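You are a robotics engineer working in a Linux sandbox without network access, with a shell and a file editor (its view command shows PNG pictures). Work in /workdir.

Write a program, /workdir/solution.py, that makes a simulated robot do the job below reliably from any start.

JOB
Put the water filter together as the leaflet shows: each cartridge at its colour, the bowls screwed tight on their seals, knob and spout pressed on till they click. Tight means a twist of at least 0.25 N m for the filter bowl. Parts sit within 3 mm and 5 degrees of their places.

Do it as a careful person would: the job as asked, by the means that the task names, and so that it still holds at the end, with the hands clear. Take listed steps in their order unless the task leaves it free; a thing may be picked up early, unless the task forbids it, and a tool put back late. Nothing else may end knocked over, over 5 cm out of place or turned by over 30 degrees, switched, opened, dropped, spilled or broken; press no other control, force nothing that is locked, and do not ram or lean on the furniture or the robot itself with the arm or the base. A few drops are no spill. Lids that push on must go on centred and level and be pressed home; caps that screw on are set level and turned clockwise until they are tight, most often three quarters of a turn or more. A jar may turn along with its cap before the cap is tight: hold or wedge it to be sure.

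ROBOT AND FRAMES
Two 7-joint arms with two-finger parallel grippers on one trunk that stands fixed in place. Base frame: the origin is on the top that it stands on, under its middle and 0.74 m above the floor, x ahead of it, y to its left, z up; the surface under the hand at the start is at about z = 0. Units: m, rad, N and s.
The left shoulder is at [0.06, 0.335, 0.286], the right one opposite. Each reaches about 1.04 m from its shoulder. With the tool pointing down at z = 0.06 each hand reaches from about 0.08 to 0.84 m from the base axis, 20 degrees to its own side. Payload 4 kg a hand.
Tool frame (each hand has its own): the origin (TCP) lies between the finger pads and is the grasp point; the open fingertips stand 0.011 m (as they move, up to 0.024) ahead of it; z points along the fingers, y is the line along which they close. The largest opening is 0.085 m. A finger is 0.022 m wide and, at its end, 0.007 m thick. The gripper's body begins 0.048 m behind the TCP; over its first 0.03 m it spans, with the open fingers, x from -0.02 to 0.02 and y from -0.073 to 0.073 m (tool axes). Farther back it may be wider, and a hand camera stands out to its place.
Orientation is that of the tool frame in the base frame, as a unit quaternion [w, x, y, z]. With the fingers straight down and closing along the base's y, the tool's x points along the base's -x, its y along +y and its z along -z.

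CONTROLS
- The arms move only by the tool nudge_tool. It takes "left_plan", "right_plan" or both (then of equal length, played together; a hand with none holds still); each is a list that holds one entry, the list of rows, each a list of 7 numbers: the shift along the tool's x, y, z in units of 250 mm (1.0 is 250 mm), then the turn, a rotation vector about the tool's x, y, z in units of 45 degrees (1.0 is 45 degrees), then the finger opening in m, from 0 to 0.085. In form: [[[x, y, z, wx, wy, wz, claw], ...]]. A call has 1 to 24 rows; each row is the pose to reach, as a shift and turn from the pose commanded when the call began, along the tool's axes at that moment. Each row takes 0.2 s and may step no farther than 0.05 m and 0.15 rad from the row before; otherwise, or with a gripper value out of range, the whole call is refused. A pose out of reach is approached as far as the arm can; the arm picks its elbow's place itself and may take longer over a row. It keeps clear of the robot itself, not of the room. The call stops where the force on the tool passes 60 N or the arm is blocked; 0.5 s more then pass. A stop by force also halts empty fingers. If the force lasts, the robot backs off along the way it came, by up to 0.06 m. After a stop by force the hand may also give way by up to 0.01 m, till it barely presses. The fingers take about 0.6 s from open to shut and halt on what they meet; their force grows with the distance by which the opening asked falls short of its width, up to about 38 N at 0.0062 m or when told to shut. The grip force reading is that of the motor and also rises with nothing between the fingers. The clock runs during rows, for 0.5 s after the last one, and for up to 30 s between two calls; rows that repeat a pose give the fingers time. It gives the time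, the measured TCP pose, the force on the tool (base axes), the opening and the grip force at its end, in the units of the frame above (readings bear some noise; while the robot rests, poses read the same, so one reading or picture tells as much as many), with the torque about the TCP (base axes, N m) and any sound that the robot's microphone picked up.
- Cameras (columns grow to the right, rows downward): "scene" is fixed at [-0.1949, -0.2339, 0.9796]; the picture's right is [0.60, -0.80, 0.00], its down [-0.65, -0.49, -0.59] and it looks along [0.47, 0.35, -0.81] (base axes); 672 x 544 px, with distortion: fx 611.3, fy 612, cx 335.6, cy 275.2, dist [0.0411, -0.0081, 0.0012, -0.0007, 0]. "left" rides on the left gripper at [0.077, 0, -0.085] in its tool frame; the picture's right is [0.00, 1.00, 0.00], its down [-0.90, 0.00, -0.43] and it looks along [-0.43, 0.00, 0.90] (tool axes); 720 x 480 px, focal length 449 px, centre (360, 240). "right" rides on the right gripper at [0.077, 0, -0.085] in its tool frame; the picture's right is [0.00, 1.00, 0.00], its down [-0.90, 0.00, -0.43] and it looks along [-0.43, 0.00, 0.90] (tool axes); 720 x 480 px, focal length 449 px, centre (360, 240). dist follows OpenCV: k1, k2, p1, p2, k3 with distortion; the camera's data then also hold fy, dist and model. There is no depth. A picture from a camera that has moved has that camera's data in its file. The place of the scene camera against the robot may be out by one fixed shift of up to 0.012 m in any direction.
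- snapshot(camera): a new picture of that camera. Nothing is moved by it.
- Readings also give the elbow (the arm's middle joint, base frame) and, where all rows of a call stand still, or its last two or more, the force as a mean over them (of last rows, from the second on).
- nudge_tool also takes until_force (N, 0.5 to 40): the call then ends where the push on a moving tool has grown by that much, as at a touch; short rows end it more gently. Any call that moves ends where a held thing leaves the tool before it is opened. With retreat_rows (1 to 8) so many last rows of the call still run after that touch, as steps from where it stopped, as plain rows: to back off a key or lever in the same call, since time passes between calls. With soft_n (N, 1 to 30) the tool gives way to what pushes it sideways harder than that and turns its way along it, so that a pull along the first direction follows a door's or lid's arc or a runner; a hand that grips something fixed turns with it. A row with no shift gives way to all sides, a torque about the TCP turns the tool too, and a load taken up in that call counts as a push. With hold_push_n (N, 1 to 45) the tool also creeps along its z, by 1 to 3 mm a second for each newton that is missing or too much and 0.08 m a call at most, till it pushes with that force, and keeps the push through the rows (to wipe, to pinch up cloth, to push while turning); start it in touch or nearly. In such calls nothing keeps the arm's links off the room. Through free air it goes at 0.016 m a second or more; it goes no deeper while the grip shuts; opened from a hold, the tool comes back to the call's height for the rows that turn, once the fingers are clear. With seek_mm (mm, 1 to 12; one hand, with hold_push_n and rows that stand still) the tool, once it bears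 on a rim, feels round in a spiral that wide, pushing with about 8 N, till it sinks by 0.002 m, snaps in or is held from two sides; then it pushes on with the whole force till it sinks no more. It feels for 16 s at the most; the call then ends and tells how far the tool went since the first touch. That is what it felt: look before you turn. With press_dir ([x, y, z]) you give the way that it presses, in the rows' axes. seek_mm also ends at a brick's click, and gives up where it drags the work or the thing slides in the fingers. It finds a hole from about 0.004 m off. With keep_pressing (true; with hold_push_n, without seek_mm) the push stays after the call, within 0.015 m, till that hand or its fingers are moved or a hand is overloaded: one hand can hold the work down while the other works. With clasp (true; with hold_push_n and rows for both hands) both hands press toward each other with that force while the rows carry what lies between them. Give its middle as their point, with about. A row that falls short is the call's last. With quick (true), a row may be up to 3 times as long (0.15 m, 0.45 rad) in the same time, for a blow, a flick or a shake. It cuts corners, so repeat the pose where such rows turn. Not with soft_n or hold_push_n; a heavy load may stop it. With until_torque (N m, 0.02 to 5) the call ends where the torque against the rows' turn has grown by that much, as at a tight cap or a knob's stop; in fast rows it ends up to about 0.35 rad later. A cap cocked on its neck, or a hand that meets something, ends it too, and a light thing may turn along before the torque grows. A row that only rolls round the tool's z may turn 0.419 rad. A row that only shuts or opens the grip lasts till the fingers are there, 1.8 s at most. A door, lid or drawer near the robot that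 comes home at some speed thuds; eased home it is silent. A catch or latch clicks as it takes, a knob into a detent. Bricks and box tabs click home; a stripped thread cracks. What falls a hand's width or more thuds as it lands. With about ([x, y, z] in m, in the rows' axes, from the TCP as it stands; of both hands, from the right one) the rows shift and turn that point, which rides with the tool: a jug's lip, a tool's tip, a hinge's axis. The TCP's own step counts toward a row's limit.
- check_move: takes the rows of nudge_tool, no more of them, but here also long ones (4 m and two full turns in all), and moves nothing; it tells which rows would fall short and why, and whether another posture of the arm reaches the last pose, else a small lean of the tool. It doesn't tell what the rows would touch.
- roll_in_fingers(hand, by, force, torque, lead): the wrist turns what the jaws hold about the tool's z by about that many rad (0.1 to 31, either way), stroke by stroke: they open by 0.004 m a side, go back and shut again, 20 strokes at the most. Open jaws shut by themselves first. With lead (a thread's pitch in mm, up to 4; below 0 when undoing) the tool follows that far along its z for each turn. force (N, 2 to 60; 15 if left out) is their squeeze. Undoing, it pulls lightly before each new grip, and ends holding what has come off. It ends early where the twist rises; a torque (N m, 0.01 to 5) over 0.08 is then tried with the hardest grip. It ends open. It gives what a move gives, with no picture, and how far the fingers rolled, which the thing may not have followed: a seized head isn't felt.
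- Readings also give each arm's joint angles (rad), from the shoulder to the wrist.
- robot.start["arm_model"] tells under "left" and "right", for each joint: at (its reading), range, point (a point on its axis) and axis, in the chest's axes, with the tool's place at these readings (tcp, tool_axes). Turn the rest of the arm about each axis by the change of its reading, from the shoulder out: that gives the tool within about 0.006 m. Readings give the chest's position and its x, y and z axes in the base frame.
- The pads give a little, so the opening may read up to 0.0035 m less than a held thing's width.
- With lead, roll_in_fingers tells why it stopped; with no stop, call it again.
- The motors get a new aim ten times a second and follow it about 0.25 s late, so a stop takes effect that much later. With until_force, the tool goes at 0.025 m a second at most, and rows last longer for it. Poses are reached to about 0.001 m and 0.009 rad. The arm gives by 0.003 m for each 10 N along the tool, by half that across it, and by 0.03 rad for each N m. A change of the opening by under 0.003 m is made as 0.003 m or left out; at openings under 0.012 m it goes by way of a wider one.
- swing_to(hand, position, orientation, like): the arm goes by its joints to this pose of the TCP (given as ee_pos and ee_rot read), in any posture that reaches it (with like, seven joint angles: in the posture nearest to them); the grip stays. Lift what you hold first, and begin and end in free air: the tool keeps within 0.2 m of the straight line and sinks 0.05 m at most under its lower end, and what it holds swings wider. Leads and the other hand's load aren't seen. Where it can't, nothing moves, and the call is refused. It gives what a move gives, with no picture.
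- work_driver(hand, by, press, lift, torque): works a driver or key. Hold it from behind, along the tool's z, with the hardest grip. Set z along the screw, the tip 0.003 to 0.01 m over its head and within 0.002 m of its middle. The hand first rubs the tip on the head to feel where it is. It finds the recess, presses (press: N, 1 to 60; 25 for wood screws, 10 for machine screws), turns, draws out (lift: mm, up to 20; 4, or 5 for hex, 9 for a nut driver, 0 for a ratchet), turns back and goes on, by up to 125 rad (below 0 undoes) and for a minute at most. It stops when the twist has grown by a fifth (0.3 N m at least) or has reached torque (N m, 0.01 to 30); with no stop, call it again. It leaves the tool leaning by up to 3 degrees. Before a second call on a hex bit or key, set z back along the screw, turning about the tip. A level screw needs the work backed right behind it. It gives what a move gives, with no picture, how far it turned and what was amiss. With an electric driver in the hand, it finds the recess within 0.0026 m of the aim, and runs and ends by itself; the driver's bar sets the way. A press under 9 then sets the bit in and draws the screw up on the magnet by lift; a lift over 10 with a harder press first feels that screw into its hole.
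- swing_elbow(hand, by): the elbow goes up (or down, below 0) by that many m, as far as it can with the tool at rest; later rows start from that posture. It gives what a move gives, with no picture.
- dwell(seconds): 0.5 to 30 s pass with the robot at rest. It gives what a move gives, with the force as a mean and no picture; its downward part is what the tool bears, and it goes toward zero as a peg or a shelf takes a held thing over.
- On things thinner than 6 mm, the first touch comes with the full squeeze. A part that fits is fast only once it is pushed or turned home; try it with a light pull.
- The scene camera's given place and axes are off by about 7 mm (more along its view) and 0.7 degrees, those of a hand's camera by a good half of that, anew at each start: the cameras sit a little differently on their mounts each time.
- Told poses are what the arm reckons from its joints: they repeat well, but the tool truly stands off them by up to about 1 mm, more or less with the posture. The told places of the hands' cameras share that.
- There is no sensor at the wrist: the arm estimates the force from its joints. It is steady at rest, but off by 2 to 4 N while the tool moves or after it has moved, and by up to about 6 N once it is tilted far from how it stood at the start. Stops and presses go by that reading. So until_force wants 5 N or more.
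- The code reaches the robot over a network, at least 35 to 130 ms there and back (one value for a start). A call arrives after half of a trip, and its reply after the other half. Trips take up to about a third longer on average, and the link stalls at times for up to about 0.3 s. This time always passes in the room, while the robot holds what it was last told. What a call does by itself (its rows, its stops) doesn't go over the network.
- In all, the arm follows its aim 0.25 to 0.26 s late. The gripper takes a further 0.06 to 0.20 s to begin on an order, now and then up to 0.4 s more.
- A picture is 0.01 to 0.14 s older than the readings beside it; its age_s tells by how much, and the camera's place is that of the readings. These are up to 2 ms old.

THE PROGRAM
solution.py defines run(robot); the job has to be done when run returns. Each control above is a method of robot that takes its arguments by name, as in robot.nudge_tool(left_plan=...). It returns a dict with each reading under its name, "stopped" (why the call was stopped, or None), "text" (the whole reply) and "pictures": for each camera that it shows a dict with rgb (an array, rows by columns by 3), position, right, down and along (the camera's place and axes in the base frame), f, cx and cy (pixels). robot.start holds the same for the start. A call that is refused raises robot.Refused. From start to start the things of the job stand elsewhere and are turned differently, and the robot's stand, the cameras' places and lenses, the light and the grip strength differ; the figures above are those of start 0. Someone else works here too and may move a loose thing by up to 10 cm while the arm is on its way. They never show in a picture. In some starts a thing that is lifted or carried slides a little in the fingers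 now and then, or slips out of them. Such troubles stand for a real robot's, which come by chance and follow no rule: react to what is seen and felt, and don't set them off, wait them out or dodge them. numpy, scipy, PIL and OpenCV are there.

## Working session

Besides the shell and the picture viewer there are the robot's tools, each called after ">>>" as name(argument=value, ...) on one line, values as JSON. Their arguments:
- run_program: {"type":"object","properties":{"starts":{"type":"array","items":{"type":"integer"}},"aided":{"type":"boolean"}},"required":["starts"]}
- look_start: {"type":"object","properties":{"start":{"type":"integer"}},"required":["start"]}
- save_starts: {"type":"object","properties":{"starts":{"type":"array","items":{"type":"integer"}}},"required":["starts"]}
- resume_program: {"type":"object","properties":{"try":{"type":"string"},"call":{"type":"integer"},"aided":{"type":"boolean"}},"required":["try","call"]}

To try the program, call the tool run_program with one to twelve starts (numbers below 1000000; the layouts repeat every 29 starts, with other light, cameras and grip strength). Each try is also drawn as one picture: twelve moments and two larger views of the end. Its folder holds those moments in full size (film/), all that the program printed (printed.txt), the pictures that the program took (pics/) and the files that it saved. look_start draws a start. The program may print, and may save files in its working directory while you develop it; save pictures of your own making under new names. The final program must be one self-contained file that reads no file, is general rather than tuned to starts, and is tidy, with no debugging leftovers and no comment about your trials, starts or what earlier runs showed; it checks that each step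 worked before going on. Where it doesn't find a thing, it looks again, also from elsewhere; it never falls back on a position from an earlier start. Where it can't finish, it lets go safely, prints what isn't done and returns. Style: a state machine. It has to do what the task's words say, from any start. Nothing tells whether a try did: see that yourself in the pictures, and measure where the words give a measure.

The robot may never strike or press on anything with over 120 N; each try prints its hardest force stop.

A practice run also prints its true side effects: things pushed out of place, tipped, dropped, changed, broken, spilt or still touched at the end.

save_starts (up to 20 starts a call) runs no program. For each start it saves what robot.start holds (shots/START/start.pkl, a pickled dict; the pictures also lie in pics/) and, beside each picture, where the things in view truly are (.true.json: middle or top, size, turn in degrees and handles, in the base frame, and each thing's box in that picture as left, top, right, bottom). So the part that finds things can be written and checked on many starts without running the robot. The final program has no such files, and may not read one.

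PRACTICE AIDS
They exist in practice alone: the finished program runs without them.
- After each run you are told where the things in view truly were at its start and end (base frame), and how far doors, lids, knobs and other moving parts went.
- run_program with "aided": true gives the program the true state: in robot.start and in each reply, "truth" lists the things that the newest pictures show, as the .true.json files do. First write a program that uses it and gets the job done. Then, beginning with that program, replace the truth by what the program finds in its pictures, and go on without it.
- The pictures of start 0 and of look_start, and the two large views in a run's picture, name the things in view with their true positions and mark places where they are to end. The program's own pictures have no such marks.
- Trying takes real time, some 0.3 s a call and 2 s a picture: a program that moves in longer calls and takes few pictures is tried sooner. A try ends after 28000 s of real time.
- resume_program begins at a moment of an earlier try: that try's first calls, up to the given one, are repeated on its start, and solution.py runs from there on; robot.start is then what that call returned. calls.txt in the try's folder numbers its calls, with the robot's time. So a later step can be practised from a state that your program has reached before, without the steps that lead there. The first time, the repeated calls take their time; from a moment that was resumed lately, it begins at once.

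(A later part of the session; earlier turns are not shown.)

```bash
cd /workdir && cat src/30_views* src/32_outlines* src/40_things*
```

```text
# ---------------------------------------------------------------- pictures

def sample(image, pixels):
    """The picture's values at any stack of pixels; zero outside."""
    flat = np.clip(pixels.reshape(-1, 2), -9.0, 9999.0).astype(np.float32)
    grid = np.resize(flat, (len(flat) // 512 + 1, 512, 2))
    values = cv2.remap(image, grid, None, cv2.INTER_LINEAR)
    return values.reshape((-1,) + image.shape[2:])[:len(flat)].reshape(pixels.shape[:-1] + image.shape[2:])


def finger_hulls(opening):
    """Corner points, in the tool's frame, of the fingers and the links that carry them."""
    tip, half = fingertip(opening), opening / 2
    pad = [(0.0115, half + out, tip - back) for out in (-0.001, 0.0085) for back in (-0.001, 0.04)]
    back = [(0.0135, half + out, tip - back) for out, back in ((0.0, 0.036), (0.009, 0.012), (0.024, 0.04), (0.0, 0.05))]
    link = [(0.02, half + 0.026, tip - 0.036), (0.02, half - 0.004, tip - 0.036), (0.02, 0.005, -0.062),
            (0.02, 0.075, -0.055)]
    return [np.array([(a * x, b * y, z) for x, y, z in hull for a in (-1, 1)])
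            for hull in (pad, back, link) for b in (-1, 1)]


def colour_layers(rgb):
    """Brightness and greyness against the table's wood, and for each colour how far each pixel has it (0 to 1)."""
    red, green, blue = np.moveaxis(np.log(rgb), 2, 0)
    tints = np.dstack([red - blue, red + blue - 2 * green, (red + green + blue) / 3])
    wooden = (tints[::4, ::4, 0] > 0.38) & (np.abs(tints[::4, ::4, 1]) < 0.2)
    wood = np.median(tints[::4, ::4][wooden], axis=0) if wooden.sum() > 200 else np.float32([0.57, 0.0, 4.6])
    neutral = float(np.clip(wood[0] - 0.4, 0.1, 0.3))
    cold, purple, light = (wood[0] - tints[..., 0]) / (wood[0] - neutral), *np.moveaxis(tints[..., 1:] - wood[1:], 2, 0)
    pigment = (1 - cold) * np.exp(light)
    layers = {"red": ramp(purple, 0.15, 0.45) * ramp(-cold, 0.0, 0.3),
              "green": ramp(-purple, 0.2, 0.6) * ramp(green - red, -0.05, 0.1)}
    layers["blue"] = ramp(blue - red, 0.1, 0.35) * (1 - layers["green"])
    plain = 1 - np.max(list(layers.values()), axis=0)
    layers["grey"] = plain * ramp(cold, 0.2, 0.55) * ramp(pigment, 0.6, 0.35)
    layers["bright"] = ramp(light, -1.2, 1.2)
    return light, cold, layers


class View:
    """One picture of a hand's camera."""

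    def __init__(self, picture, arm):
        axes = Rotation.from_matrix(np.array([picture[key] for key in ("right", "down", "along")]).T).as_matrix()
        self.told, self.arm, self.tool, self.opening = pose(picture["position"], axes), arm, arm.tool, arm.width
        self.focal, self.centre = picture["f"], np.array([picture["cx"], picture["cy"]]) - 0.5
        self.robot = MAST + [arm.chain.pedestal()] + arm.other.chain.solids(arm.other.joints)
        self.rgb = cv2.GaussianBlur(picture["rgb"].astype(np.float32), (0, 0), 0.7)
        self.light, self.cold, self.layers = colour_layers(cv2.GaussianBlur(self.rgb, (0, 0), 0.7) + 6)

    @property
    def camera(self):
        return self.told @ self.arm.lens

    def pixels(self, seen):
        """The pixels of points given in the camera's frame."""
        return seen[..., :2] / np.maximum(seen[..., 2:], 0.005) * self.focal + self.centre

    def project(self, points):
        return self.pixels(carry(inverse(self.camera), points))

    def at_height(self, pixels, height):
        """The points at that height that the pixels show."""
        rays = np.column_stack([(pixels - self.centre) / self.focal, np.ones(len(pixels))]) @ self.camera[:3, :3].T
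        return origin(self.camera) + rays * (height - self.camera[2, 3]) / np.minimum(rays[:, 2:], -0.05)

    def clear(self, solids=()):
        """One where neither the robot nor any of the solids is in the picture, else zero."""
        mask = np.ones(self.light.shape, np.float32)
        hulls = [carry(self.tool, hull) for hull in finger_hulls(self.opening)]
        for hull in hulls + [solid.corners() for solid in self.robot + list(solids)]:
            seen = carry(inverse(self.camera), hull)
            front, behind = seen[seen[:, 2] > 0.01], seen[seen[:, 2] <= 0.01]
            shares = (front[:, None, 2:] - 0.01) / (front[:, None, 2:] - behind[:, 2:])
            seen = np.vstack([front, (front[:, None] + shares * (behind - front[:, None])).reshape(-1, 3)])
            if len(seen):
                cv2.fillConvexPoly(mask, cv2.convexHull(np.clip(self.pixels(seen), -3e4, 3e4).astype(np.int32)), 0.0)
        return cv2.erode(mask, np.ones((7, 7), np.uint8), borderValue=0.0)

    def shows(self, points, margin):
        """Which of the points are in the picture with that much around them."""
        room = cv2.distanceTransform(self.clear().astype(np.uint8), cv2.DIST_L2, 3)
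        return sample(room, self.project(points)) * norm(points - origin(self.camera)) > margin * self.focal

# ---------------------------------------------------------------- outlines
# An outline, seen from eyes (k, 1, 3) given in its own frame, returns its points, their outward directions and the
# stretch of outline that each stands for, which is nil where the point is hidden.

class Turned:
    """A body turned about z. Its profile lists (radius, height) with the material on the left."""

    def __init__(self, profile, count=40, creases=(), only=None, place=(0.0, 0.0, 0.0)):
        self.profile, self.place = np.array(profile, float), np.array(place, float)
        steps = np.diff(self.profile, axis=0)
        self.normals = unit(steps[:, ::-1] * [1, -1])
        self.radial = axis(spin((np.arange(count) + 0.5) * 2 * np.pi / count), 0)
        convex = np.sum(self.normals[:-1] * steps[1:], axis=1) < 0
        self.rims = [(i + 1, convex[i], i + 1 in creases) for i in range(len(convex)) if only is None or i + 1 in only]
        counts = np.round(norm(steps) / self.profile[:, 0].max() * count / 8).astype(int)
        self.walls = [(i, n) for i, n in enumerate(counts) if n and abs(self.normals[i, 0]) > 0.5 and only is None]

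    def __call__(self, eyes):
        eyes, pieces = eyes - self.place, []
        for i, convex, crease in self.rims:
            points = self.profile[i, 0] * self.radial + self.profile[i, 1] * UP
            faces = [across * self.radial + upward * UP for across, upward in self.normals[i - 1:i + 1]]
            first, second = (np.sum(face * (eyes - points), axis=-1) > 0 for face in faces)
            shown = (first ^ second) & convex | first & second & crease
            stretch = np.cross(UP, self.radial) * 2 * np.pi * self.profile[i, 0] / len(points)
            pieces.append((points, sum(faces), stretch * shown[..., None]))
        for i, count in self.walls:
            step, (across, upward) = (self.profile[i + 1] - self.profile[i]) / count, self.normals[i]
            radii, heights = (self.profile[i] + np.outer(np.arange(count) + 0.5, step)).T[..., None]
            cosine = (self.profile[i] @ self.normals[i] - upward * eyes[..., 2]) / (across * norm(eyes[..., :2]) + 1e-12)
            for side in (-1, 1):
                angle = heading(eyes) + side * np.arccos(np.clip(cosine, -1, 1))
                radial = np.stack([np.cos(angle), np.sin(angle), 0 * angle], axis=-1)
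                stretch = (step[0] * radial + step[1] * UP) * (np.abs(cosine) < 1)[..., None]
                pieces.append((radii * radial + heights * UP, radial * across, stretch))
        points, outward, stretch = joined(pieces)
        return points + self.place, outward, stretch


class Tube:
    """A bent tube along a line of points."""

    def __init__(self, line, radius):
        self.middles, self.steps, self.radius = (line[1:] + line[:-1]) / 2, np.diff(line, axis=0), radius

    def __call__(self, eyes):
        across = unit(np.cross(self.steps, self.middles - eyes))
        return joined([(self.middles + side * self.radius * across, side * across, self.steps) for side in (-1, 1)])


class Border:
    """The straight edges of a flat face, given by its corners."""

    def __init__(self, corners, spacing=0.012, sides=None):
        corners, pieces = np.array(corners, float), []
        for i in range(len(corners)) if sides is None else sides:
            edge = corners[(i + 1) % len(corners)] - corners[i]
            count = math.ceil(norm(edge) / spacing)
            points = corners[i] + np.outer((np.arange(count) + 0.5) / count, edge)
            pieces.append((points[None], corners[i] + edge / 2 - corners.mean(axis=0), edge / count))
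        self.piece = joined(pieces)

    def __call__(self, eyes):
        return joined([(self.piece[0] + 0 * eyes, *self.piece[1:])])


def joined(pieces):
    return tuple(np.concatenate(arrays, axis=1) for arrays in zip(*(np.broadcast_arrays(*piece) for piece in pieces)))


def cylinder(radius, length, count=40, **options):
    return Turned([(0.0, 0.0), (radius, 0.0), (radius, length), (0.0, length)], count, **options)


def rectangle(low, high, height, **options):
    return Border([(low[0], low[1], height), (high[0], low[1], height), (high[0], high[1], height),
                   (low[0], high[1], height)], **options)


def trace(view, outlines, frames):
    """Outlines at frames (k, 4, 4) in a view: their points, and those points' pixels, normals and lengths."""
    relative = inverse(view.camera) @ frames
    points, outward, stretch = joined([outline(origin(inverse(relative))[:, None]) for outline in outlines])
    seen, rotation = carry(relative, points), np.swapaxes(relative[:, :3, :3], 1, 2)
    plane = np.cross(stretch @ rotation, seen)
    plane *= np.sign(np.sum(plane * (outward @ rotation), axis=-1))[..., None]
    lengths = norm(plane[..., :2]) * view.focal / np.maximum(seen[..., 2], 0.005) ** 2 * (seen[..., 2] > 0.02)
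    return points, view.pixels(seen), unit(plane[..., :2]), lengths


def contrast(view, clear, layer, outlines, frames, gap):
    """How much of each outline has the colour inside and not outside, and how much of it is in sight, as shares."""
    _, pixels, normals, lengths = trace(view, outlines, frames)
    step = normals * np.maximum(gap * view.focal / norm(origin(frames) - origin(view.camera)), 1.5)[:, None, None]
    shown = lengths * sample(clear, pixels + step) / np.maximum(lengths.sum(axis=1, keepdims=True), 1e-9)
    match = sample(view.layers[layer], pixels - step) * (1 - sample(view.layers[layer], pixels + step))
    return (shown * match).sum(axis=1), shown.sum(axis=1)


def edges(view, clear, layer, outlines, frame, reach):
    """The picture's edges within reach (pixels) of an outline: those of a colour's layer, or without one, any."""
    points, pixels, normals, lengths = (item[0] for item in trace(view, outlines, frame[None]))
    shown = (lengths > 0.05) & (sample(clear, pixels) > 0.99)
    points, pixels, normals, lengths = points[shown], pixels[shown], normals[shown], lengths[shown]
    offsets = np.arange(-reach - 1.0, reach + 1.25, 0.5)
    beside = np.multiply.outer([-1.0, 0.0, 1.0], normals[:, ::-1] * [1, -1])
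    places = (pixels + beside)[:, :, None] + offsets[:, None] * normals[:, None]
    lines = sample(view.layers[layer] if layer else view.rgb, places).mean(axis=0)
    drop = lines[:, :-2] - lines[:, 2:]
    strength = drop / 0.06 if layer else norm(drop) / (1.5 + 0.035 * lines[:, 1:-1].mean(axis=2))
    before, here, after = strength[:, :-2], strength[:, 1:-1], strength[:, 2:]
    merit = np.where((here >= before) & (here > after) & (here > 1), here / (1 + (offsets[2:-2] / reach) ** 2), 0.0)
    best = (np.arange(len(points)), merit.argmax(axis=1))
    between_samples = 0.25 * (before - after)[best] / np.minimum((before - 2 * here + after)[best], -1e-6)
    found = pixels + (offsets[2:-2][best[1]] + np.clip(between_samples, -0.25, 0.25))[:, None] * normals
    return points, found, normals, np.minimum(lengths, 6.0) / 6.0, merit[best] > 0


def moved(frame, change):
    """The frame shifted and turned by six numbers along its own axes."""
    return frame @ pose(change[:3], turn(change[3:]))


def fit(views, stages, frame, play, solids=(), calibrate=False):
    """Lays outlines on the edges of views. Play says how far the frame may be off along and about its own axes.

    Each stage is outlines, a layer (or None) and a reach in m. Returns the frame and the share of the outline in
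    sight that lies on an edge. With calibrate, the way the camera sits on its mount is fitted as well.
    """
    arm, clears = views[0].arm, [view.clear(solids) for view in views]
    play = np.append(play, [0.006] * 3 + [0.01] * 3 if calibrate else [0.0] * 6)
    basis, lens, state, share = np.diag(play)[:, play > 0], arm.lens, np.zeros(np.count_nonzero(play)), 0.0

    def placed(values):
        change = basis @ values
        arm.lens = moved(lens, change[6:])
        return moved(frame, change[:6])

    def misses(values):
        current = placed(values)
        return np.concatenate([np.sum((view.project(carry(current, points)) - found) * normals, axis=1)
                               for view, (points, found, normals, _, _) in zip(views, sightings)])

    for outlines, layer, reach in stages:
        current = placed(state)
        spans = [max(reach * view.focal / norm(origin(current) - origin(view.camera)), 2.0) for view in views]
        sightings = [edges(view, clear, layer, outlines, current, span) for view, clear, span in zip(views, clears, spans)]
        weights, hits = (np.concatenate([sighting[i] for sighting in sightings]) for i in (3, 4))
        if hits.sum() < 8:
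            return placed(0 * state), 0.0
        scale = np.repeat(spans, [len(sighting[0]) for sighting in sightings]) / 4
        for _ in range(5):
            miss = misses(state)
            slopes = np.column_stack([misses(state + 1e-3 * step) - miss for step in np.eye(len(state))]) / 1e-3
            trust = weights * hits / (scale ** 2 + miss ** 2)
            state = state - np.linalg.solve(slopes.T * trust @ slopes + np.eye(len(state)), slopes.T @ (trust * miss) + state)
        share = np.sum(weights * hits * (np.abs(misses(state)) < 2.5 * scale)) / weights.sum()
    return placed(state), share

# ---------------------------------------------------------------- the things
# The head's frame stands under its middle neck, x toward the tap end, y toward its back. The board's stands under
# its middle boss, x toward the spout's holder. A part's stands at the end that goes onto the head, z upward.

NECKS = [np.array([x, 0.0, 0.0]) for x in (-0.088, 0.0, 0.088)]
STEM, SOCKET = np.array([0.175, -0.027, 0.0]), np.array([0.1751, 0.018, 0.0])
BOSSES, HOLDER = [np.array([x, 0.0, 0.0]) for x in (-0.08, 0.0, 0.08)], np.array([0.154, 0.0, 0.0])
DECK, BOARD_TOP, SHOULDER = 0.034, 0.008, 0.02
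TABLE = Block(pose(), [-2.0, -2.0, -0.5], [2.0, 2.0, 0.0])


def disc(place, radius, height, count=32):
    return Turned([(radius, 0.0), (radius, height), (0.0, height)], count, creases=(1,), only=(1,), place=place)


def neck_rims(creases):
    return [Turned([(0.0222, 0.05), (0.0203, 0.05), (0.0203, DECK)], 48, creases, (1,), neck) for neck in NECKS]


HEAD_BODY = [rectangle((-0.134, -0.0475), (0.214, 0.0475), 0.025, spacing=0.025)]
HEAD_CIRCLES = neck_rims((1,)) + [disc(STEM, 0.012, 0.042), disc(SOCKET, 0.0106, 0.056)]
HEAD_STAGES = [(neck_rims(()), "bright", 0.012), (neck_rims(()), "bright", 0.006), (neck_rims((1,)), "bright", 0.003),
               (HEAD_CIRCLES, None, 0.0012), (HEAD_CIRCLES, None, 0.001)]
BOARD_EDGES = [rectangle((-0.118, -0.036), (0.182, 0.036), BOARD_TOP)]
LEAFLET_EDGES = [Border([(-0.21, 0, 0.265), (-0.21, -0.0965, 0), (0.21, -0.0965, 0), (0.21, 0, 0.265)], 0.03, (0, 1, 2))]


def post(frame, place, radius, height, foot=0.0):
    return Rod(carry(frame, place + foot * UP), carry(frame, place + height * UP), radius)


def head_solids(head):
    return [Block(head, [-0.134, -0.0475, 0.0], [0.214, 0.0475, DECK]),
            Block(head, [-0.156, -0.012, 0.0], [0.236, 0.012, 0.007]),
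            Rod(carry(head, [-0.104, 0.04, 0.017]), carry(head, [-0.104, 0.066, 0.017]), 0.007),
            post(head, STEM, 0.012, 0.042), post(head, STEM, 0.0035, 0.053), post(head, SOCKET, 0.0106, 0.056)
            ] + [post(head, neck, radius, height) for neck in NECKS for radius, height in ((0.0225, 0.05), (0.005, 0.06))]


def board_solids(board):
    return [Block(board, [-0.118, -0.036, 0.0], [0.182, 0.036, BOARD_TOP]), post(board, HOLDER, 0.01, 0.032)
            ] + [post(board, boss, *size) for boss in BOSSES for size in ((0.0256, SHOULDER), (0.0212, 0.025))]


def leaflet_solids(leaflet):
    """The two leaves of the folded card."""
    return [Block(leaflet @ pose([0.0, side * 0.0965, 0.0], turn([side * 0.349, 0.0, 0.0])),
                  [-0.215, -0.008, 0.0], [0.215, 0.008, 0.287]) for side in (-1, 1)]


class Kind:
    """A kind of part: its size, its looks and the ways it can rest on a flat top."""

    def __init__(self, name, layer, radius, length, outline, details=()):
        self.name, self.layer, self.radius, self.length = name, layer, radius, length
        self.outline, self.details = list(outline), list(details) or list(outline)
        self.rough = [cylinder(radius, length, 12)]
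        self.middle, self.gap = length / 2 * UP, 0.004
        self.core = np.outer(np.linspace(0.15, 0.85, 5), length * UP)
        self.rods = [(np.zeros(3), length * UP, radius)]
        self.rests = np.concatenate([pose(self.middle)[None], self.lying(12, np.pi)]) @ pose(-self.middle)
        self.stagings = np.concatenate([self.rests[:1], self.lying(6) @ pose(-self.middle)])

    def lying(self, count, sweep=2 * np.pi):
        """Poses of the part's middle as it lies on its side, x upward."""
        return pose(self.radius * UP, spin(np.arange(count) * sweep / count) @ lean(-np.pi / 2))

    def stages(self, reach):
        return [(self.outline, self.layer, reach), (self.outline, self.layer, max(reach / 2, 0.002)),
                (self.details, None, 0.002), (self.details, None, 0.001)]

    def solids(self, frame):
        return [Rod(carry(frame, a), carry(frame, b), radius) for a, b, radius in self.rods]

    def balls(self):
        """Balls that fill the part."""
        return np.array([[*point, radius] for a, b, radius in self.rods for point in
                         np.linspace(a + 0.7 * radius * unit(b - a), b - 0.7 * radius * unit(b - a), 4)])


class SealKind(Kind):
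    WALL = 0.0268

    def __init__(self):
        section = [(0.0244, 0.005), (0.0244, 0.0), (0.0293, 0.0), (0.0293, 0.005), (0.0244, 0.005), (0.0244, 0.0)]
        super().__init__("seal", "red", 0.0293, 0.005, [Turned(section, 48, only=(1, 2, 3, 4))])
        self.rough, self.gap = [Turned(section, 12, only=(1, 2, 3, 4))], 0.002
        corners = self.WALL * axis(spin(np.arange(13) * np.pi / 6), 0) + self.middle
        self.core, self.rods = corners[1:], [(a, b, 0.0026) for a, b in zip(corners, corners[1:])]
        tilts = np.concatenate([np.eye(3)[None], spin(np.arange(8) * np.pi / 4) @ lean(0.35)])
        self.rests = pose(self.middle, tilts) @ pose(-self.middle)
        self.stagings = self.rests[:1]

    def balls(self):
        return np.column_stack([self.core, np.full(len(self.core), 0.003)])


class SpoutKind(Kind):
    """The spout; its gooseneck reaches out along x."""

    def __init__(self):
        bend = np.linspace(0.0, np.pi, 13)
        line = np.vstack([np.outer(np.linspace(0.053, 0.116, 8, endpoint=False), UP),
                          np.column_stack([0.031 * (1 - np.cos(bend)), 0 * bend, 0.116 + 0.031 * np.sin(bend)]),
                          [0.062, 0.0, 0.106]])
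        boss = Turned([(0.0, 0.023), (0.0085, 0.023), (0.0085, 0.046), (0.004, 0.052)], 16)
        super().__init__("spout", "grey", 0.0085, 0.151, [Tube(line, 0.004), boss])
        self.rough, self.core, self.middle, self.gap = self.outline[:1], line[::3], line[7], 0.0025
        self.rods = [(np.zeros(3), 0.023 * UP, 0.004), (0.023 * UP, 0.051 * UP, 0.0085)]
        self.rods += [(line[a], line[b], 0.0045) for a, b in ((0, 8), (8, 11), (11, 14), (14, 17), (17, 21))]
        self.rests = np.concatenate([self.lying(48) @ pose([-0.004, 0, 0], spin(side * np.pi / 2))
                                     for side in (-1, 1)]) @ pose(-self.middle)
        self.stagings = self.rests[::8]

    def stages(self, reach):
        return [(self.outline, None, step) for step in (min(reach, 0.004), 0.003, 0.002, 0.001)]


def cartridge_kind(colour):
    bores = [Turned([(0.017, 0.104), (0.0068, 0.104), (0.0045, 0.1)], 24, (1,), (1,)),
             Turned([(0.0045, 0.004), (0.0068, 0.0), (0.017, 0.0)], 24, (1,), (1,))]
    return Kind(f"{colour} cartridge", "green" if colour == "green" else "grey", 0.017, 0.104,
                [cylinder(0.017, 0.104)], [cylinder(0.017, 0.104, creases=(1, 2))] + bores)


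SEAL, SPOUT = SealKind(), SpoutKind()
CARTRIDGES = {colour: cartridge_kind(colour) for colour in ("white", "green", "black")}
KNOB_PROFILE = [(0.0, 0.0), (0.0135, 0.0), (0.0135, 0.023), (0.012, 0.025), (0.0, 0.025)]
KNOB = Kind("knob", "blue", 0.0137, 0.025, [Turned(KNOB_PROFILE)], [Turned(KNOB_PROFILE, creases=(1, 3))])
BOWL_PROFILE = [(0.0, 0.0), (0.0285, 0.0), (0.0285, 0.014), (0.027, 0.016), (0.027, 0.073), (0.028, 0.075),
                (0.028, 0.099), (0.022, 0.107), (0.0, 0.107)]
BOWL = Kind("bowl", "grey", 0.0285, 0.107, [cylinder(0.026, 0.107)], [Turned(BOWL_PROFILE, creases=(1,))])
```

```bash
cd /workdir && cat src/45_finding* src/50_scene* src/55_plans*
```

```text
# ---------------------------------------------------------------- finding things

FLAT_PLAY = [0.01, 0.01, 0.0005, 0.0, 0.0, 0.05]


def pooled(views, layer, outlines, frames, gap, solids=()):
    """The contrast of outlines over all views, and how many whole outlines' worth of them is in sight."""
    match, shown = np.sum([contrast(view, view.clear(solids), layer, outlines, frames, gap) for view in views], axis=0)
    return match / np.maximum(shown, 1e-6), shown


def find_head(views):
    """The head is a white body with a green neck; its other circles tell which way round it lies."""
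    found = []
    for view in views:
        green = (view.layers["green"] * view.clear() > 0.5).astype(np.uint8)
        _, _, stats, centres = cv2.connectedComponentsWithStats(green)
        spots = view.at_height(centres[1:][stats[1:, cv2.CC_STAT_AREA] > 100], 0.042) * [1, 1, 0]
        if not len(spots):
            continue
        frames = (pose(spots[:, None, None], spin(np.arange(90)[:, None] * np.pi / 45)) @ pose(-np.array(NECKS))).reshape(-1, 4, 4)
        match, shown = contrast(view, view.clear(), "grey", HEAD_BODY, frames, 0.014)
        for frame in frames[np.argsort(-match)[:8]][np.sort(-match)[:8] < -0.5]:
            frame, share = fit([view], HEAD_STAGES, frame, FLAT_PLAY)
            found.append((share * contrast(view, view.clear(), "grey", HEAD_BODY, frame[None], 0.014)[0][0], frame))
    merit, head = max(found, key=lambda item: item[0], default=(0.0, None))
    return head if merit > 0.5 else None


def neck_colours(views, head):
    """The neck that shows each cartridge's colour, or None where the pictures don't tell."""
    green, light = np.zeros((2, len(NECKS)))
    ring = 0.009 * axis(spin(np.arange(8) * np.pi / 4), 0) + 0.042 * UP
    for view in views:
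        pixels = view.project(carry(head, np.array(NECKS)[:, None] + ring))
        if sample(view.clear(), pixels).min() > 0.99:
            green += sample(view.layers["green"], pixels).mean(axis=1)
            light += sample(view.light, pixels).mean(axis=1)
    if green.max() < 0.3:
        return None
    black, white = sorted(set(range(len(NECKS))) - {green.argmax()}, key=lambda i: light[i])
    return {"white": NECKS[white], "green": NECKS[green.argmax()], "black": NECKS[black]}


def find_leaflet(views, head):
    """The leaflet stands behind the head and faces it."""
    x, y, yaw = np.meshgrid(np.arange(-0.16, 0.25, 0.015), np.arange(0.14, 0.36, 0.012), np.arange(-0.5, 0.51, 0.06))
    frames = head @ pose(np.column_stack([x.ravel(), y.ravel(), 0 * x.ravel()]), spin(yaw.ravel()))
    match, shown = pooled(views, "grey", LEAFLET_EDGES, frames, 0.012, head_solids(head)[:1])
    best = np.argmax(match * shown / (shown + 0.3))
    stages = [(LEAFLET_EDGES, "grey", reach) for reach in (0.02, 0.01)]
    return fit(views, stages, frames[best], FLAT_PLAY)[0] if match[best] > 0.5 and shown[best] > 0.3 else None


def fit_board(views, board):
    return fit(views, [(BOARD_EDGES, None, reach) for reach in (0.004, 0.002, 0.0015)], board, [0.004, 0.002, 0, 0, 0, 0.02])


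def find_board(views, seals):
    """The board lies under the row of seals, and its edges tell at which end the holder is."""
    found = []
    for first, second in itertools.permutations([origin(seal) * [1, 1, 0] for seal in seals], 2):
        for a, b in itertools.combinations(BOSSES, 2):
            if abs(norm(second - first) - norm(b - a)) < 0.006:
                board = pose(first, spin(heading(second - first))) @ pose(-a)
                held = sum(min(norm(origin(inverse(board) @ seal)[:2] - boss[:2]) for boss in BOSSES) < 0.006 for seal in seals)
                found.append((held + fit_board(views, board)[1], board))
    return max(found, key=lambda item: item[0], default=(0.0, None))[1]


def guesses(view, kind, floors, solids):
    """Rough poses in which a part would explain what the view shows, the likeliest first."""
    clear = view.clear(solids)
    scale = view.focal / view.camera[2, 3]
    mask = (view.layers[kind.layer] > 0.5).astype(np.uint8)
    wide = cv2.distanceTransform(mask, cv2.DIST_L2, 3) > 0.05 * scale
    mask[(cv2.distanceTransform(1 - wide.astype(np.uint8), cv2.DIST_L2, 3) < 0.055 * scale) | (clear == 0)] = 0
    nearness = cv2.distanceTransform(1 - mask, cv2.DIST_L2, 3) / scale
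    step = max(round(kind.gap * scale), 2)
    seeds = step * np.argwhere(nearness[::step, ::step] < (kind.radius if kind is SEAL else 0.002))[:, ::-1]
    covered = np.where(clear > 0, ramp(nearness, 0.004, 0.0), 0.6).astype(np.float32)
    frames = []
    for rest in (raised(rest, floor) for floor in floors for rest in kind.rests):
        shifts = view.at_height(seeds, carry(rest, kind.middle)[2]) * [1, 1, 0]
        cover = sample(covered, view.project(carry(rest, kind.core) + shifts[:, None])).mean(axis=1)
        frames.append(shifted(rest, shifts[cover > 0.7]))
    frames = np.concatenate(frames)
    frames = frames[::len(frames) // 12000 + 1]
    if len(frames):
        match, shown = contrast(view, clear, kind.layer, kind.rough, frames, 1.25 * kind.gap)
        merit = match / np.maximum(shown, 0.7)
        while merit.max() > 0.35:
            best = frames[merit.argmax()]
            merit[norm(carry(frames, kind.middle) - carry(best, kind.middle)) < max(kind.radius, 0.025)] = 0.0
            yield best


def fit_about(views, stages, frame, pivot, play, solids=()):
    """Fits a part whose play is given along and about the axes of another frame, the pivot."""
    to_part = inverse(pivot) @ frame

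    def placed(outline):
        def seen(eyes):
            points, outward, stretch = outline(carry(inverse(to_part), eyes))
            return carry(to_part, points), outward @ to_part[:3, :3].T, stretch @ to_part[:3, :3].T
        return seen

    stages = [([placed(outline) for outline in outlines], layer, reach) for outlines, layer, reach in stages]
    pivot, share = fit(views, stages, pivot, play, solids)
    return pivot @ to_part, share


def refit(views, kind, frame, reach, solids=(), resting=False):
    """Fits a part near a pose. One that is resting can only shift and turn on what bears it."""
    play = [reach, reach, 0.0, 0.0, 0.0, 0.2] if resting else [reach] * 3 + [20 * reach] * 3
    return fit_about(views, kind.stages(reach), frame, pose(carry(frame, kind.middle)), play, solids)


def fit_in_hand(view, kind, frame):
    """Where a held part truly is; it may have slid along the pads or turned between them."""
    stages, play, found = kind.stages(0.003), [0.003, 0.0005, 0.003, 0.01, 0.08, 0.01], []
    if kind is SEAL:
        stages, play = kind.stages(0.005), [0.003, 0.002, 0.003, 0.2, 0.15, 0.1]
    elif kind.layer == "grey":
        stages = [(kind.details, None, reach) for reach in (0.0025, 0.0015, 0.0008)]
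    for x, z, angle in itertools.product((0, -1, 1), (0, -1, 1, 2), (0, -1, 1)):
        pivot = view.tool @ pose([0.004 * x, 0.0, 0.004 * z], lean(0.1 * angle))
        held, share = fit_about([view], stages, pivot @ inverse(view.tool) @ frame, pivot, play)
        found.append((share - 6 * norm(origin(held) - origin(frame)), share, held))
        if found[0][1] > 0.85:
            break
    _, share, held = max(found, key=lambda item: item[0])
    return held if share > 0.4 else frame


def brightness(views, kind, frame):
    values = [sample(view.light, pixels)[sample(view.clear(), pixels) > 0.99]
              for view in views for pixels in [view.project(carry(frame, kind.core))]]
    return np.median(np.concatenate(values)) if any(map(len, values)) else 0.0


def in_sight(view, kind, frame, solids):
    return contrast(view, view.clear(solids), kind.layer, kind.outline, frame[None], kind.gap)[1][0]


def likeness(views, kind, frame, solids=()):
    """How well the views bear out a part at that pose, from 0 to 1."""
    match, shown = np.hstack([contrast(view, view.clear(solids), kind.layer, kind.outline, frame[None], kind.gap)
                              for view in views])
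    if kind in (CARTRIDGES["white"], CARTRIDGES["black"]):
        match *= (brightness(views, kind, frame) > -0.25) == (kind is CARTRIDGES["white"])
    return float(match.sum() / max(shown.sum(), 1e-6) * min(shown.max() / 0.75, 1.0))


def turned_over(kind, frame):
    return frame @ pose(kind.length * UP, np.diag([1.0, -1.0, -1.0]))


def right_way_up(views, kind, frame):
    """Tells a part's ends apart: a bowl's mouth tints the table less than its bottom, a knob's hole is dark."""
    if kind not in (BOWL, KNOB):
        return frame
    around = axis(spin(np.arange(16) * np.pi / 8), 0)
    votes = np.zeros(2)
    for view in views:
        clear = view.clear()
        for i, end in enumerate((frame, turned_over(kind, frame))):
            inner, outer = (view.project(carry(end, np.vstack([share * around, share * around / 2]) * kind.radius))
                            for share in ((0.6, 0.6) if kind is BOWL else (0.15, 0.75)))
            if kind is BOWL:
                votes[i] -= np.median(sample(view.cold, inner))
            elif sample(clear, outer).min() > 0.99 and axis(end) @ unit(origin(end) - origin(view.camera)) > 0.25:
                votes[i] += np.median(sample(view.light, outer[:16])) - np.median(sample(view.light, inner)) - 0.2
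    return frame if votes[0] >= votes[1] else turned_over(kind, frame)


def find_parts(views, kind, solids):
    """The poses at which parts of a kind are seen, with their likeness, the best first."""
    floors = (0.0, SHOULDER, DECK) if kind is SEAL else (0.0,)
    found = []
    for view in views:
        for guess in itertools.islice(guesses(view, kind, floors, solids), 6):
            frame, _ = refit(views, kind, guess, 0.007, solids, resting=kind is not SEAL)
            found.append((likeness(views, kind, frame, solids), frame))
    best = []
    for merit, frame in sorted(found, key=lambda item: -item[0]):
        if merit > 0.55 and all(norm(carry(frame, kind.middle) - carry(other, kind.middle)) > 0.04 for _, other in best):
            best.append((merit, frame))
    return best

# ---------------------------------------------------------------- what is known of the table

class Part:
    """One part: where it is (None while it is lost), where it was last, and whether it sits on the head."""

    def __init__(self, kind):
        self.kind, self.frame, self.last_place, self.seated = kind, None, None, False

    @property
    def middle(self):
        return carry(self.frame, self.kind.middle)

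    def lose(self, place=None):
        self.last_place = self.middle if place is None else place
        self.frame, self.seated = None, False


class Scene:
    def __init__(self, rig):
        self.rig = rig
        self.head = self.leaflet = self.board = None
        self.parts = [Part(kind) for kind in [SEAL] * 3 + list(CARTRIDGES.values()) + [BOWL] * 3 + [KNOB, SPOUT]]

    def lost(self):
        return [part for part in self.parts if part.frame is None]

    def wall(self):
        """Whatever may stand behind the leaflet."""
        shoulders = carry(inverse(self.head), [arm.chain.shoulder for arm in self.rig.arms.values()])
        back = max(carry(inverse(self.head), origin(self.leaflet))[1] + 0.12, shoulders[:, 1].max() + 0.1)
        return Block(self.head, [-1.0, back, 0.0], [1.0, back + 0.5, 1.2])

    def solids(self, without=None):
        """All that the arms have to keep clear of."""
        if self.leaflet is None:
            return [Block(pose(), [0.1, -1.0, 0.0], [1.2, 1.0, 0.28])]
        solids = [TABLE, self.wall()] + head_solids(self.head) + leaflet_solids(self.leaflet)
        solids += [] if self.board is None else board_solids(self.board)
        for part in self.parts:
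            if part is not without and part.frame is not None:
                solids += part.kind.solids(part.frame)
            elif part is not without:
                solids.append(Block(pose(), [-0.1, -1.0, 0.0], [1.2, 1.0, 0.06 + part.kind.length]))
        return solids

    def clutter(self, kind):
        """What would pass for a part of this kind in a picture, or hide one."""
        solids = leaflet_solids(self.leaflet) + ([] if kind is SEAL else head_solids(self.head))
        return solids + [solid for part in self.parts if part.seated and part.kind is not SEAL
                         for solid in part.kind.solids(part.frame)]

    def on_boss(self, seal):
        """Whether a seal lies flat round one of the board's bosses."""
        return slant(seal) < 0.14 and min(norm(carry(inverse(self.board), origin(seal)) - boss - SHOULDER * UP)
                                          for boss in BOSSES) < 0.005

    def update(self, views):
        """Forgets the loose parts that are gone from their places in the views, and takes in those that show."""
        for part in self.parts:
            if part.frame is not None and not part.seated and part.kind is not SPOUT:
                clutter = self.clutter(part.kind)
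                seeing = [view for view in views if in_sight(view, part.kind, part.frame, clutter) > 0.8]
                if seeing:
                    frame, _ = refit(seeing, part.kind, part.frame, 0.007, clutter, part.kind is not SEAL)
                    before, after = (likeness(seeing, part.kind, item, clutter) for item in (part.frame, frame))
                    if max(before, after) < 0.4:
                        part.lose()
                    elif after > before + 0.15:
                        part.frame = frame
        for kind in dict.fromkeys(part.kind for part in self.lost()):
            if kind is SPOUT and self.parts[-1].last_place is None:
                self.take_in_board(views)
                continue
            for _, frame in find_parts(views, kind, self.clutter(kind)):
                middle = carry(frame, kind.middle)
                waiting = [part for part in self.lost() if part.kind is kind]
                taken = [part for part in self.parts if part.frame is not None and part.kind.layer == kind.layer
                         and norm(part.middle - middle) < max(kind.radius, part.kind.radius) + 0.008]
                if waiting and not taken:
                    waiting[0].frame = frame

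    def take_in_board(self, views):
        """The spout first stands in its holder on the board, under the seals."""
        self.board = find_board(views, [part.frame for part in self.parts if part.kind is SEAL and part.frame is not None])
        if self.board is not None:
            self.parts[-1].frame = self.board @ pose(HOLDER + 0.009 * UP, lean(0.03))

    def cells(self):
        """Places all over the table at which a part could be."""
        x, y = np.meshgrid(np.arange(-0.48, 0.67, 0.06), np.arange(-0.48, 0.4, 0.06))
        cells = carry(self.head, np.column_stack([x.ravel(), y.ravel(), np.full(x.size, 0.03)]))
        reach = np.min([norm(cells - arm.chain.shoulder) for arm in self.rig.arms.values()], axis=0)
        return cells[(reach < 0.98) & (cells[:, 0] > -0.06) & (self.wall().distance(cells) > 0)]

    def free_spots(self, part, count):
        """Bare places on the table, round the head, where a part can be put down."""
        x, y = np.meshgrid(np.arange(-0.3, 0.46, 0.04), np.arange(-0.24, 0.13, 0.04))
        spots = carry(self.head, np.column_stack([x.ravel(), y.ravel(), 0 * x.ravel()]))
        solids = self.solids(part)[1:] + MAST + [arm.chain.pedestal() for arm in self.rig.arms.values()]
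        gap = clearance(spots[:, None] + 0.02 * UP, 0.0, solids, care=0.11)
        chosen = []
        for i in np.argsort(0.1 * norm(spots - origin(self.head)) - gap):
            if gap[i] > 0.03 + part.kind.length / 2 and spots[i, 0] > 0.15 and all(norm(spots[i] - spot) > 0.1 for spot in chosen):
                chosen.append(spots[i])
        return chosen[:count]

# ---------------------------------------------------------------- how the parts are handled

def hold(point, tilt, back=0.0, yaw=0.0, cant=0.0):
    """A tool pose in a part's frame: it points at a point, tilted (degrees) about the line along which it closes."""
    axes = lean(math.radians(cant)) @ spin(math.radians(yaw)) @ lean(math.radians(tilt)) @ DOWNWARD
    return pose(point, axes) @ pose([0.0, 0.0, -back])


def axial_holds(*rows):
    """Holds on a part's axis, from rows of height, tilt, setback and cost; the camera goes to either side."""
    return [(hold(height * UP, sign * tilt, back), cost + 0.2 * (sign > 0 and tilt > 20))
            for height, tilt, back, cost in rows for sign in ((1, -1) if tilt % 180 else (1,))]


class Handling:
    """How a kind of part is held and set onto the head.

    The fingers come in at opening and read width on the part. The part's end first meets the head at height entry
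    and comes to rest in the pose seat; once it is fast, it stands at height home.
    """

    def __init__(self, holds, opening, width, entry, seat, home, margin=0.002):
        self.holds, self.costs = np.array([item[0] for item in holds]), np.array([item[1] for item in holds])
        self.opening, self.width, self.entry, self.seat, self.home, self.margin = opening, width, entry, seat, home, margin


CARTRIDGE_HANDLING = Handling(
    axial_holds((0.09, 0, 0, 0), (0.088, 15, 0, 0.2), (0.085, 30, 0, 0.5), (0.082, 45, 0, 0.9), (0.074, 40, 0.009, 1.3),
                (0.074, 50, 0.009, 1.2), (0.086, 50, 0.009, 1.4), (0.08, 62, 0.009, 1.6), (0.07, 90, 0.008, 2.0)),
    0.05, 0.033, 0.06, pose(DECK * UP), DECK)
HANDLING = {
    SEAL: Handling(
        [(hold([SEAL.WALL, 0.0, 0.0025], tilt, 0.022 + 0.0002 * abs(tilt), yaw, cant), abs(tilt) / 8 + abs(cant) / 30)
         for tilt in (0, -12, 12) for yaw in (-90, 90) for cant in (0, -7, 7)],
        0.017, 0.006, 0.06, pose(0.0477 * UP, lean(-0.1)), DECK + 0.0005, margin=-0.0005),
    **{kind: CARTRIDGE_HANDLING for kind in CARTRIDGES.values()},
    BOWL: Handling(
        axial_holds((0.089, 0, 0, 0), (0.089, 15, 0, 0.2), (0.087, 30, 0, 0.4), (0.083, 40, 0, 0.7), (0.072, 50, 0, 0.6),
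                    (0.085, 50, 0, 0.7), (0.085, 62, 0, 1.1), (0.085, 75, 0, 1.6), (0.06, 90, 0, 2.0),
                    (0.03, 130, 0, 2.0), (0.018, 180, 0, 2.0)),
        0.072, 0.055, DECK + 0.104, pose(0.0485 * UP), 0.0395),
    KNOB: Handling(
        axial_holds((0.0125, 0, 0.0145, 0), (0.0145, 15, 0.0145, 0.4), (0.016, 30, 0.016, 0.8), (0.014, 50, 0.018, 1.5),
                    (0.0125, 90, 0.014, 2.0), (0.011, 130, 0.018, 2.0), (0.0125, 180, 0.0145, 2.0)),
        0.042, 0.027, 0.053, pose(0.043 * UP), 0.042, margin=0.0015),
    SPOUT: Handling(
        [(hold([0.008, 0.0, 0.128], tilt, 0.0, yaw), abs(tilt) / 25 + yaw / 120) for tilt in (0, -15, 15, -30, 30)
         for yaw in (0, 180)]
        + [(hold(height * UP, sign * tilt, back, yaw), cost) for sign in (-1, 1) for yaw in (-90, 90)
           for height, tilt, back, cost in ((0.036, 50, 0.0235, 3.0), (0.036, 65, 0.021, 3.3), (0.085, 90, 0.02, 3.5))],
        0.028, 0.008, 0.056, pose(0.0346 * UP), 0.034, margin=0.0005),
}
SPINS = pose(axes=spin(np.arange(24) * np.pi / 12))
APPROACH = np.array([0.0, 0.02, 0.04, 0.06])
GOOSENECK = pose(axes=spin(-np.pi / 2))


def alike(kind, frame):
    """All the frames that describe a part at this pose equally well."""
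    if kind is SPOUT:
        return frame[None]
    frames = [frame, turned_over(kind, frame)] if kind in CARTRIDGES.values() else [frame]
    return np.concatenate([item @ pose(axes=spin(heading(item[2, :2]))) @ SPINS for item in frames])


def backed(tools, distances):
    """Tool poses drawn back along their own z, one more axis for the distances."""
    return tools[..., None, :, :] @ pose(np.multiply.outer(-np.asarray(distances), UP))


class Move:
    """A way to bring a part from one frame to another: the arm, its hold, and how high the part goes over each."""

    def __init__(self, arm, grasp, source, lift, target, drop):
        self.arm, self.grasp, self.source, self.lift, self.target, self.drop = arm, grasp, source, lift, target, drop


def held_balls(kind, grasp):
    balls = kind.balls()
    return np.column_stack([carry(inverse(grasp), balls[:, :3]), balls[:, 3]])


def stations(arm, kind, frames, height, solids, holds=None):
    """The cost and the posture of each hold (rows) on a part at each frame (columns), with room to come and go."""
    handling = HANDLING[kind]
    tools = frames @ (handling.holds if holds is None else holds)[:, None]
    poses = np.concatenate([backed(tools, APPROACH), raised(tools[:, :, None], np.array([0.5, 1.0]) * height)], axis=2)
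    shut = arm.hand_gap(tools, [TABLE], handling.width, NO_LOAD) > handling.margin
    cost, postures = np.full(shut.shape, np.inf), np.zeros(shut.shape + (7,))
    cost[shut], postures[shut] = arm.strain(poses[shut], solids, handling.opening, margin=handling.margin)
    return cost, postures


def moves(arms, kind, frame, targets, drop, solids, dearest=np.inf):
    """Yields the moves that bring a part from its frame to one of the targets, the easiest first."""
    handling, sources, lift, options = HANDLING[kind], alike(kind, frame), 0.05, []
    for arm in arms:
        picks, pick_postures = stations(arm, kind, sources, lift, solids)
        usable = np.flatnonzero(np.isfinite(picks).any(axis=1) & (handling.costs < dearest))
        if not len(usable):
            continue
        sets, set_postures = stations(arm, kind, targets, drop, solids, handling.holds[usable])
        for row, h in enumerate(usable):
            way = np.abs(pick_postures[h][:, None] - set_postures[row]) @ [2, 1, 1, 1, 1, 1, 0.7]
            cost = handling.costs[h] + picks[h][:, None] + sets[row] + 0.12 * way + 0.4 * arm.parked
            for i, j in zip(*np.unravel_index(np.argsort(cost, axis=None)[:2], cost.shape)):
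                if np.isfinite(cost[i, j]):
                    options.append((cost[i, j], Move(arm, handling.holds[h], sources[i], lift, targets[j], drop)))
    for _, move in sorted(options, key=lambda option: option[0]):
        yield move


def prying(seal, board):
    """Tool paths that grip a seal across its boss and rock it up and sideways until one side stands free."""
    stages = [(0.0, 0, 0.0), (0.001, 6, 0.0013), (0.002, 12, 0.0022), (0.005, 15, 0.0022), (0.008, 18, 0.0022),
              (0.011, 20, 0.0015)]
    rocking = np.array([pose([shift, 0.0, rise], lean(math.radians(angle))) for shift, angle, rise in stages])
    choices = list(itertools.product((-1, 1), (0.0, -0.3, 0.3), (-90, 90), (0, -12, 12)))
    paths = [pose(carry(seal, SEAL.middle), board[:3, :3] @ spin(side * np.pi / 2 + skew))
             @ rocking @ hold(np.zeros(3), tilt, 0.0155, yaw) for side, skew, yaw, tilt in choices]
    return np.array(paths), np.array([2 * abs(skew) + abs(tilt) / 10 for _, skew, _, tilt in choices])


def camera_over(eye, target):
    """The tool's pose for a picture from eye toward target, with the robot's forward direction up in it."""
    sight = unit(np.subtract(target, eye))
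    right = unit(np.cross(sight, [1.0, 0.0, 0.0]))
    return pose(eye, np.column_stack([right, np.cross(sight, right), sight])) @ inverse(CAMERA_MOUNT)


def viewpoints(target, distance):
    """Camera poses that show a point a little above the picture's middle, with their slants and distances."""
    slants, bearings, rolls, spans = (grid.ravel() for grid in np.meshgrid(
        [0.1, 0.35, 0.6, 0.85], np.arange(10) * np.pi / 5, np.arange(8) * np.pi / 4, [distance, 1.35 * distance]))
    sights = spin(bearings) @ lean(slants) @ DOWNWARD @ spin(rolls)
    return pose(target - spans[:, None] * sights[..., 2], sights @ turn([-0.15, 0.0, 0.0])), slants, spans
```

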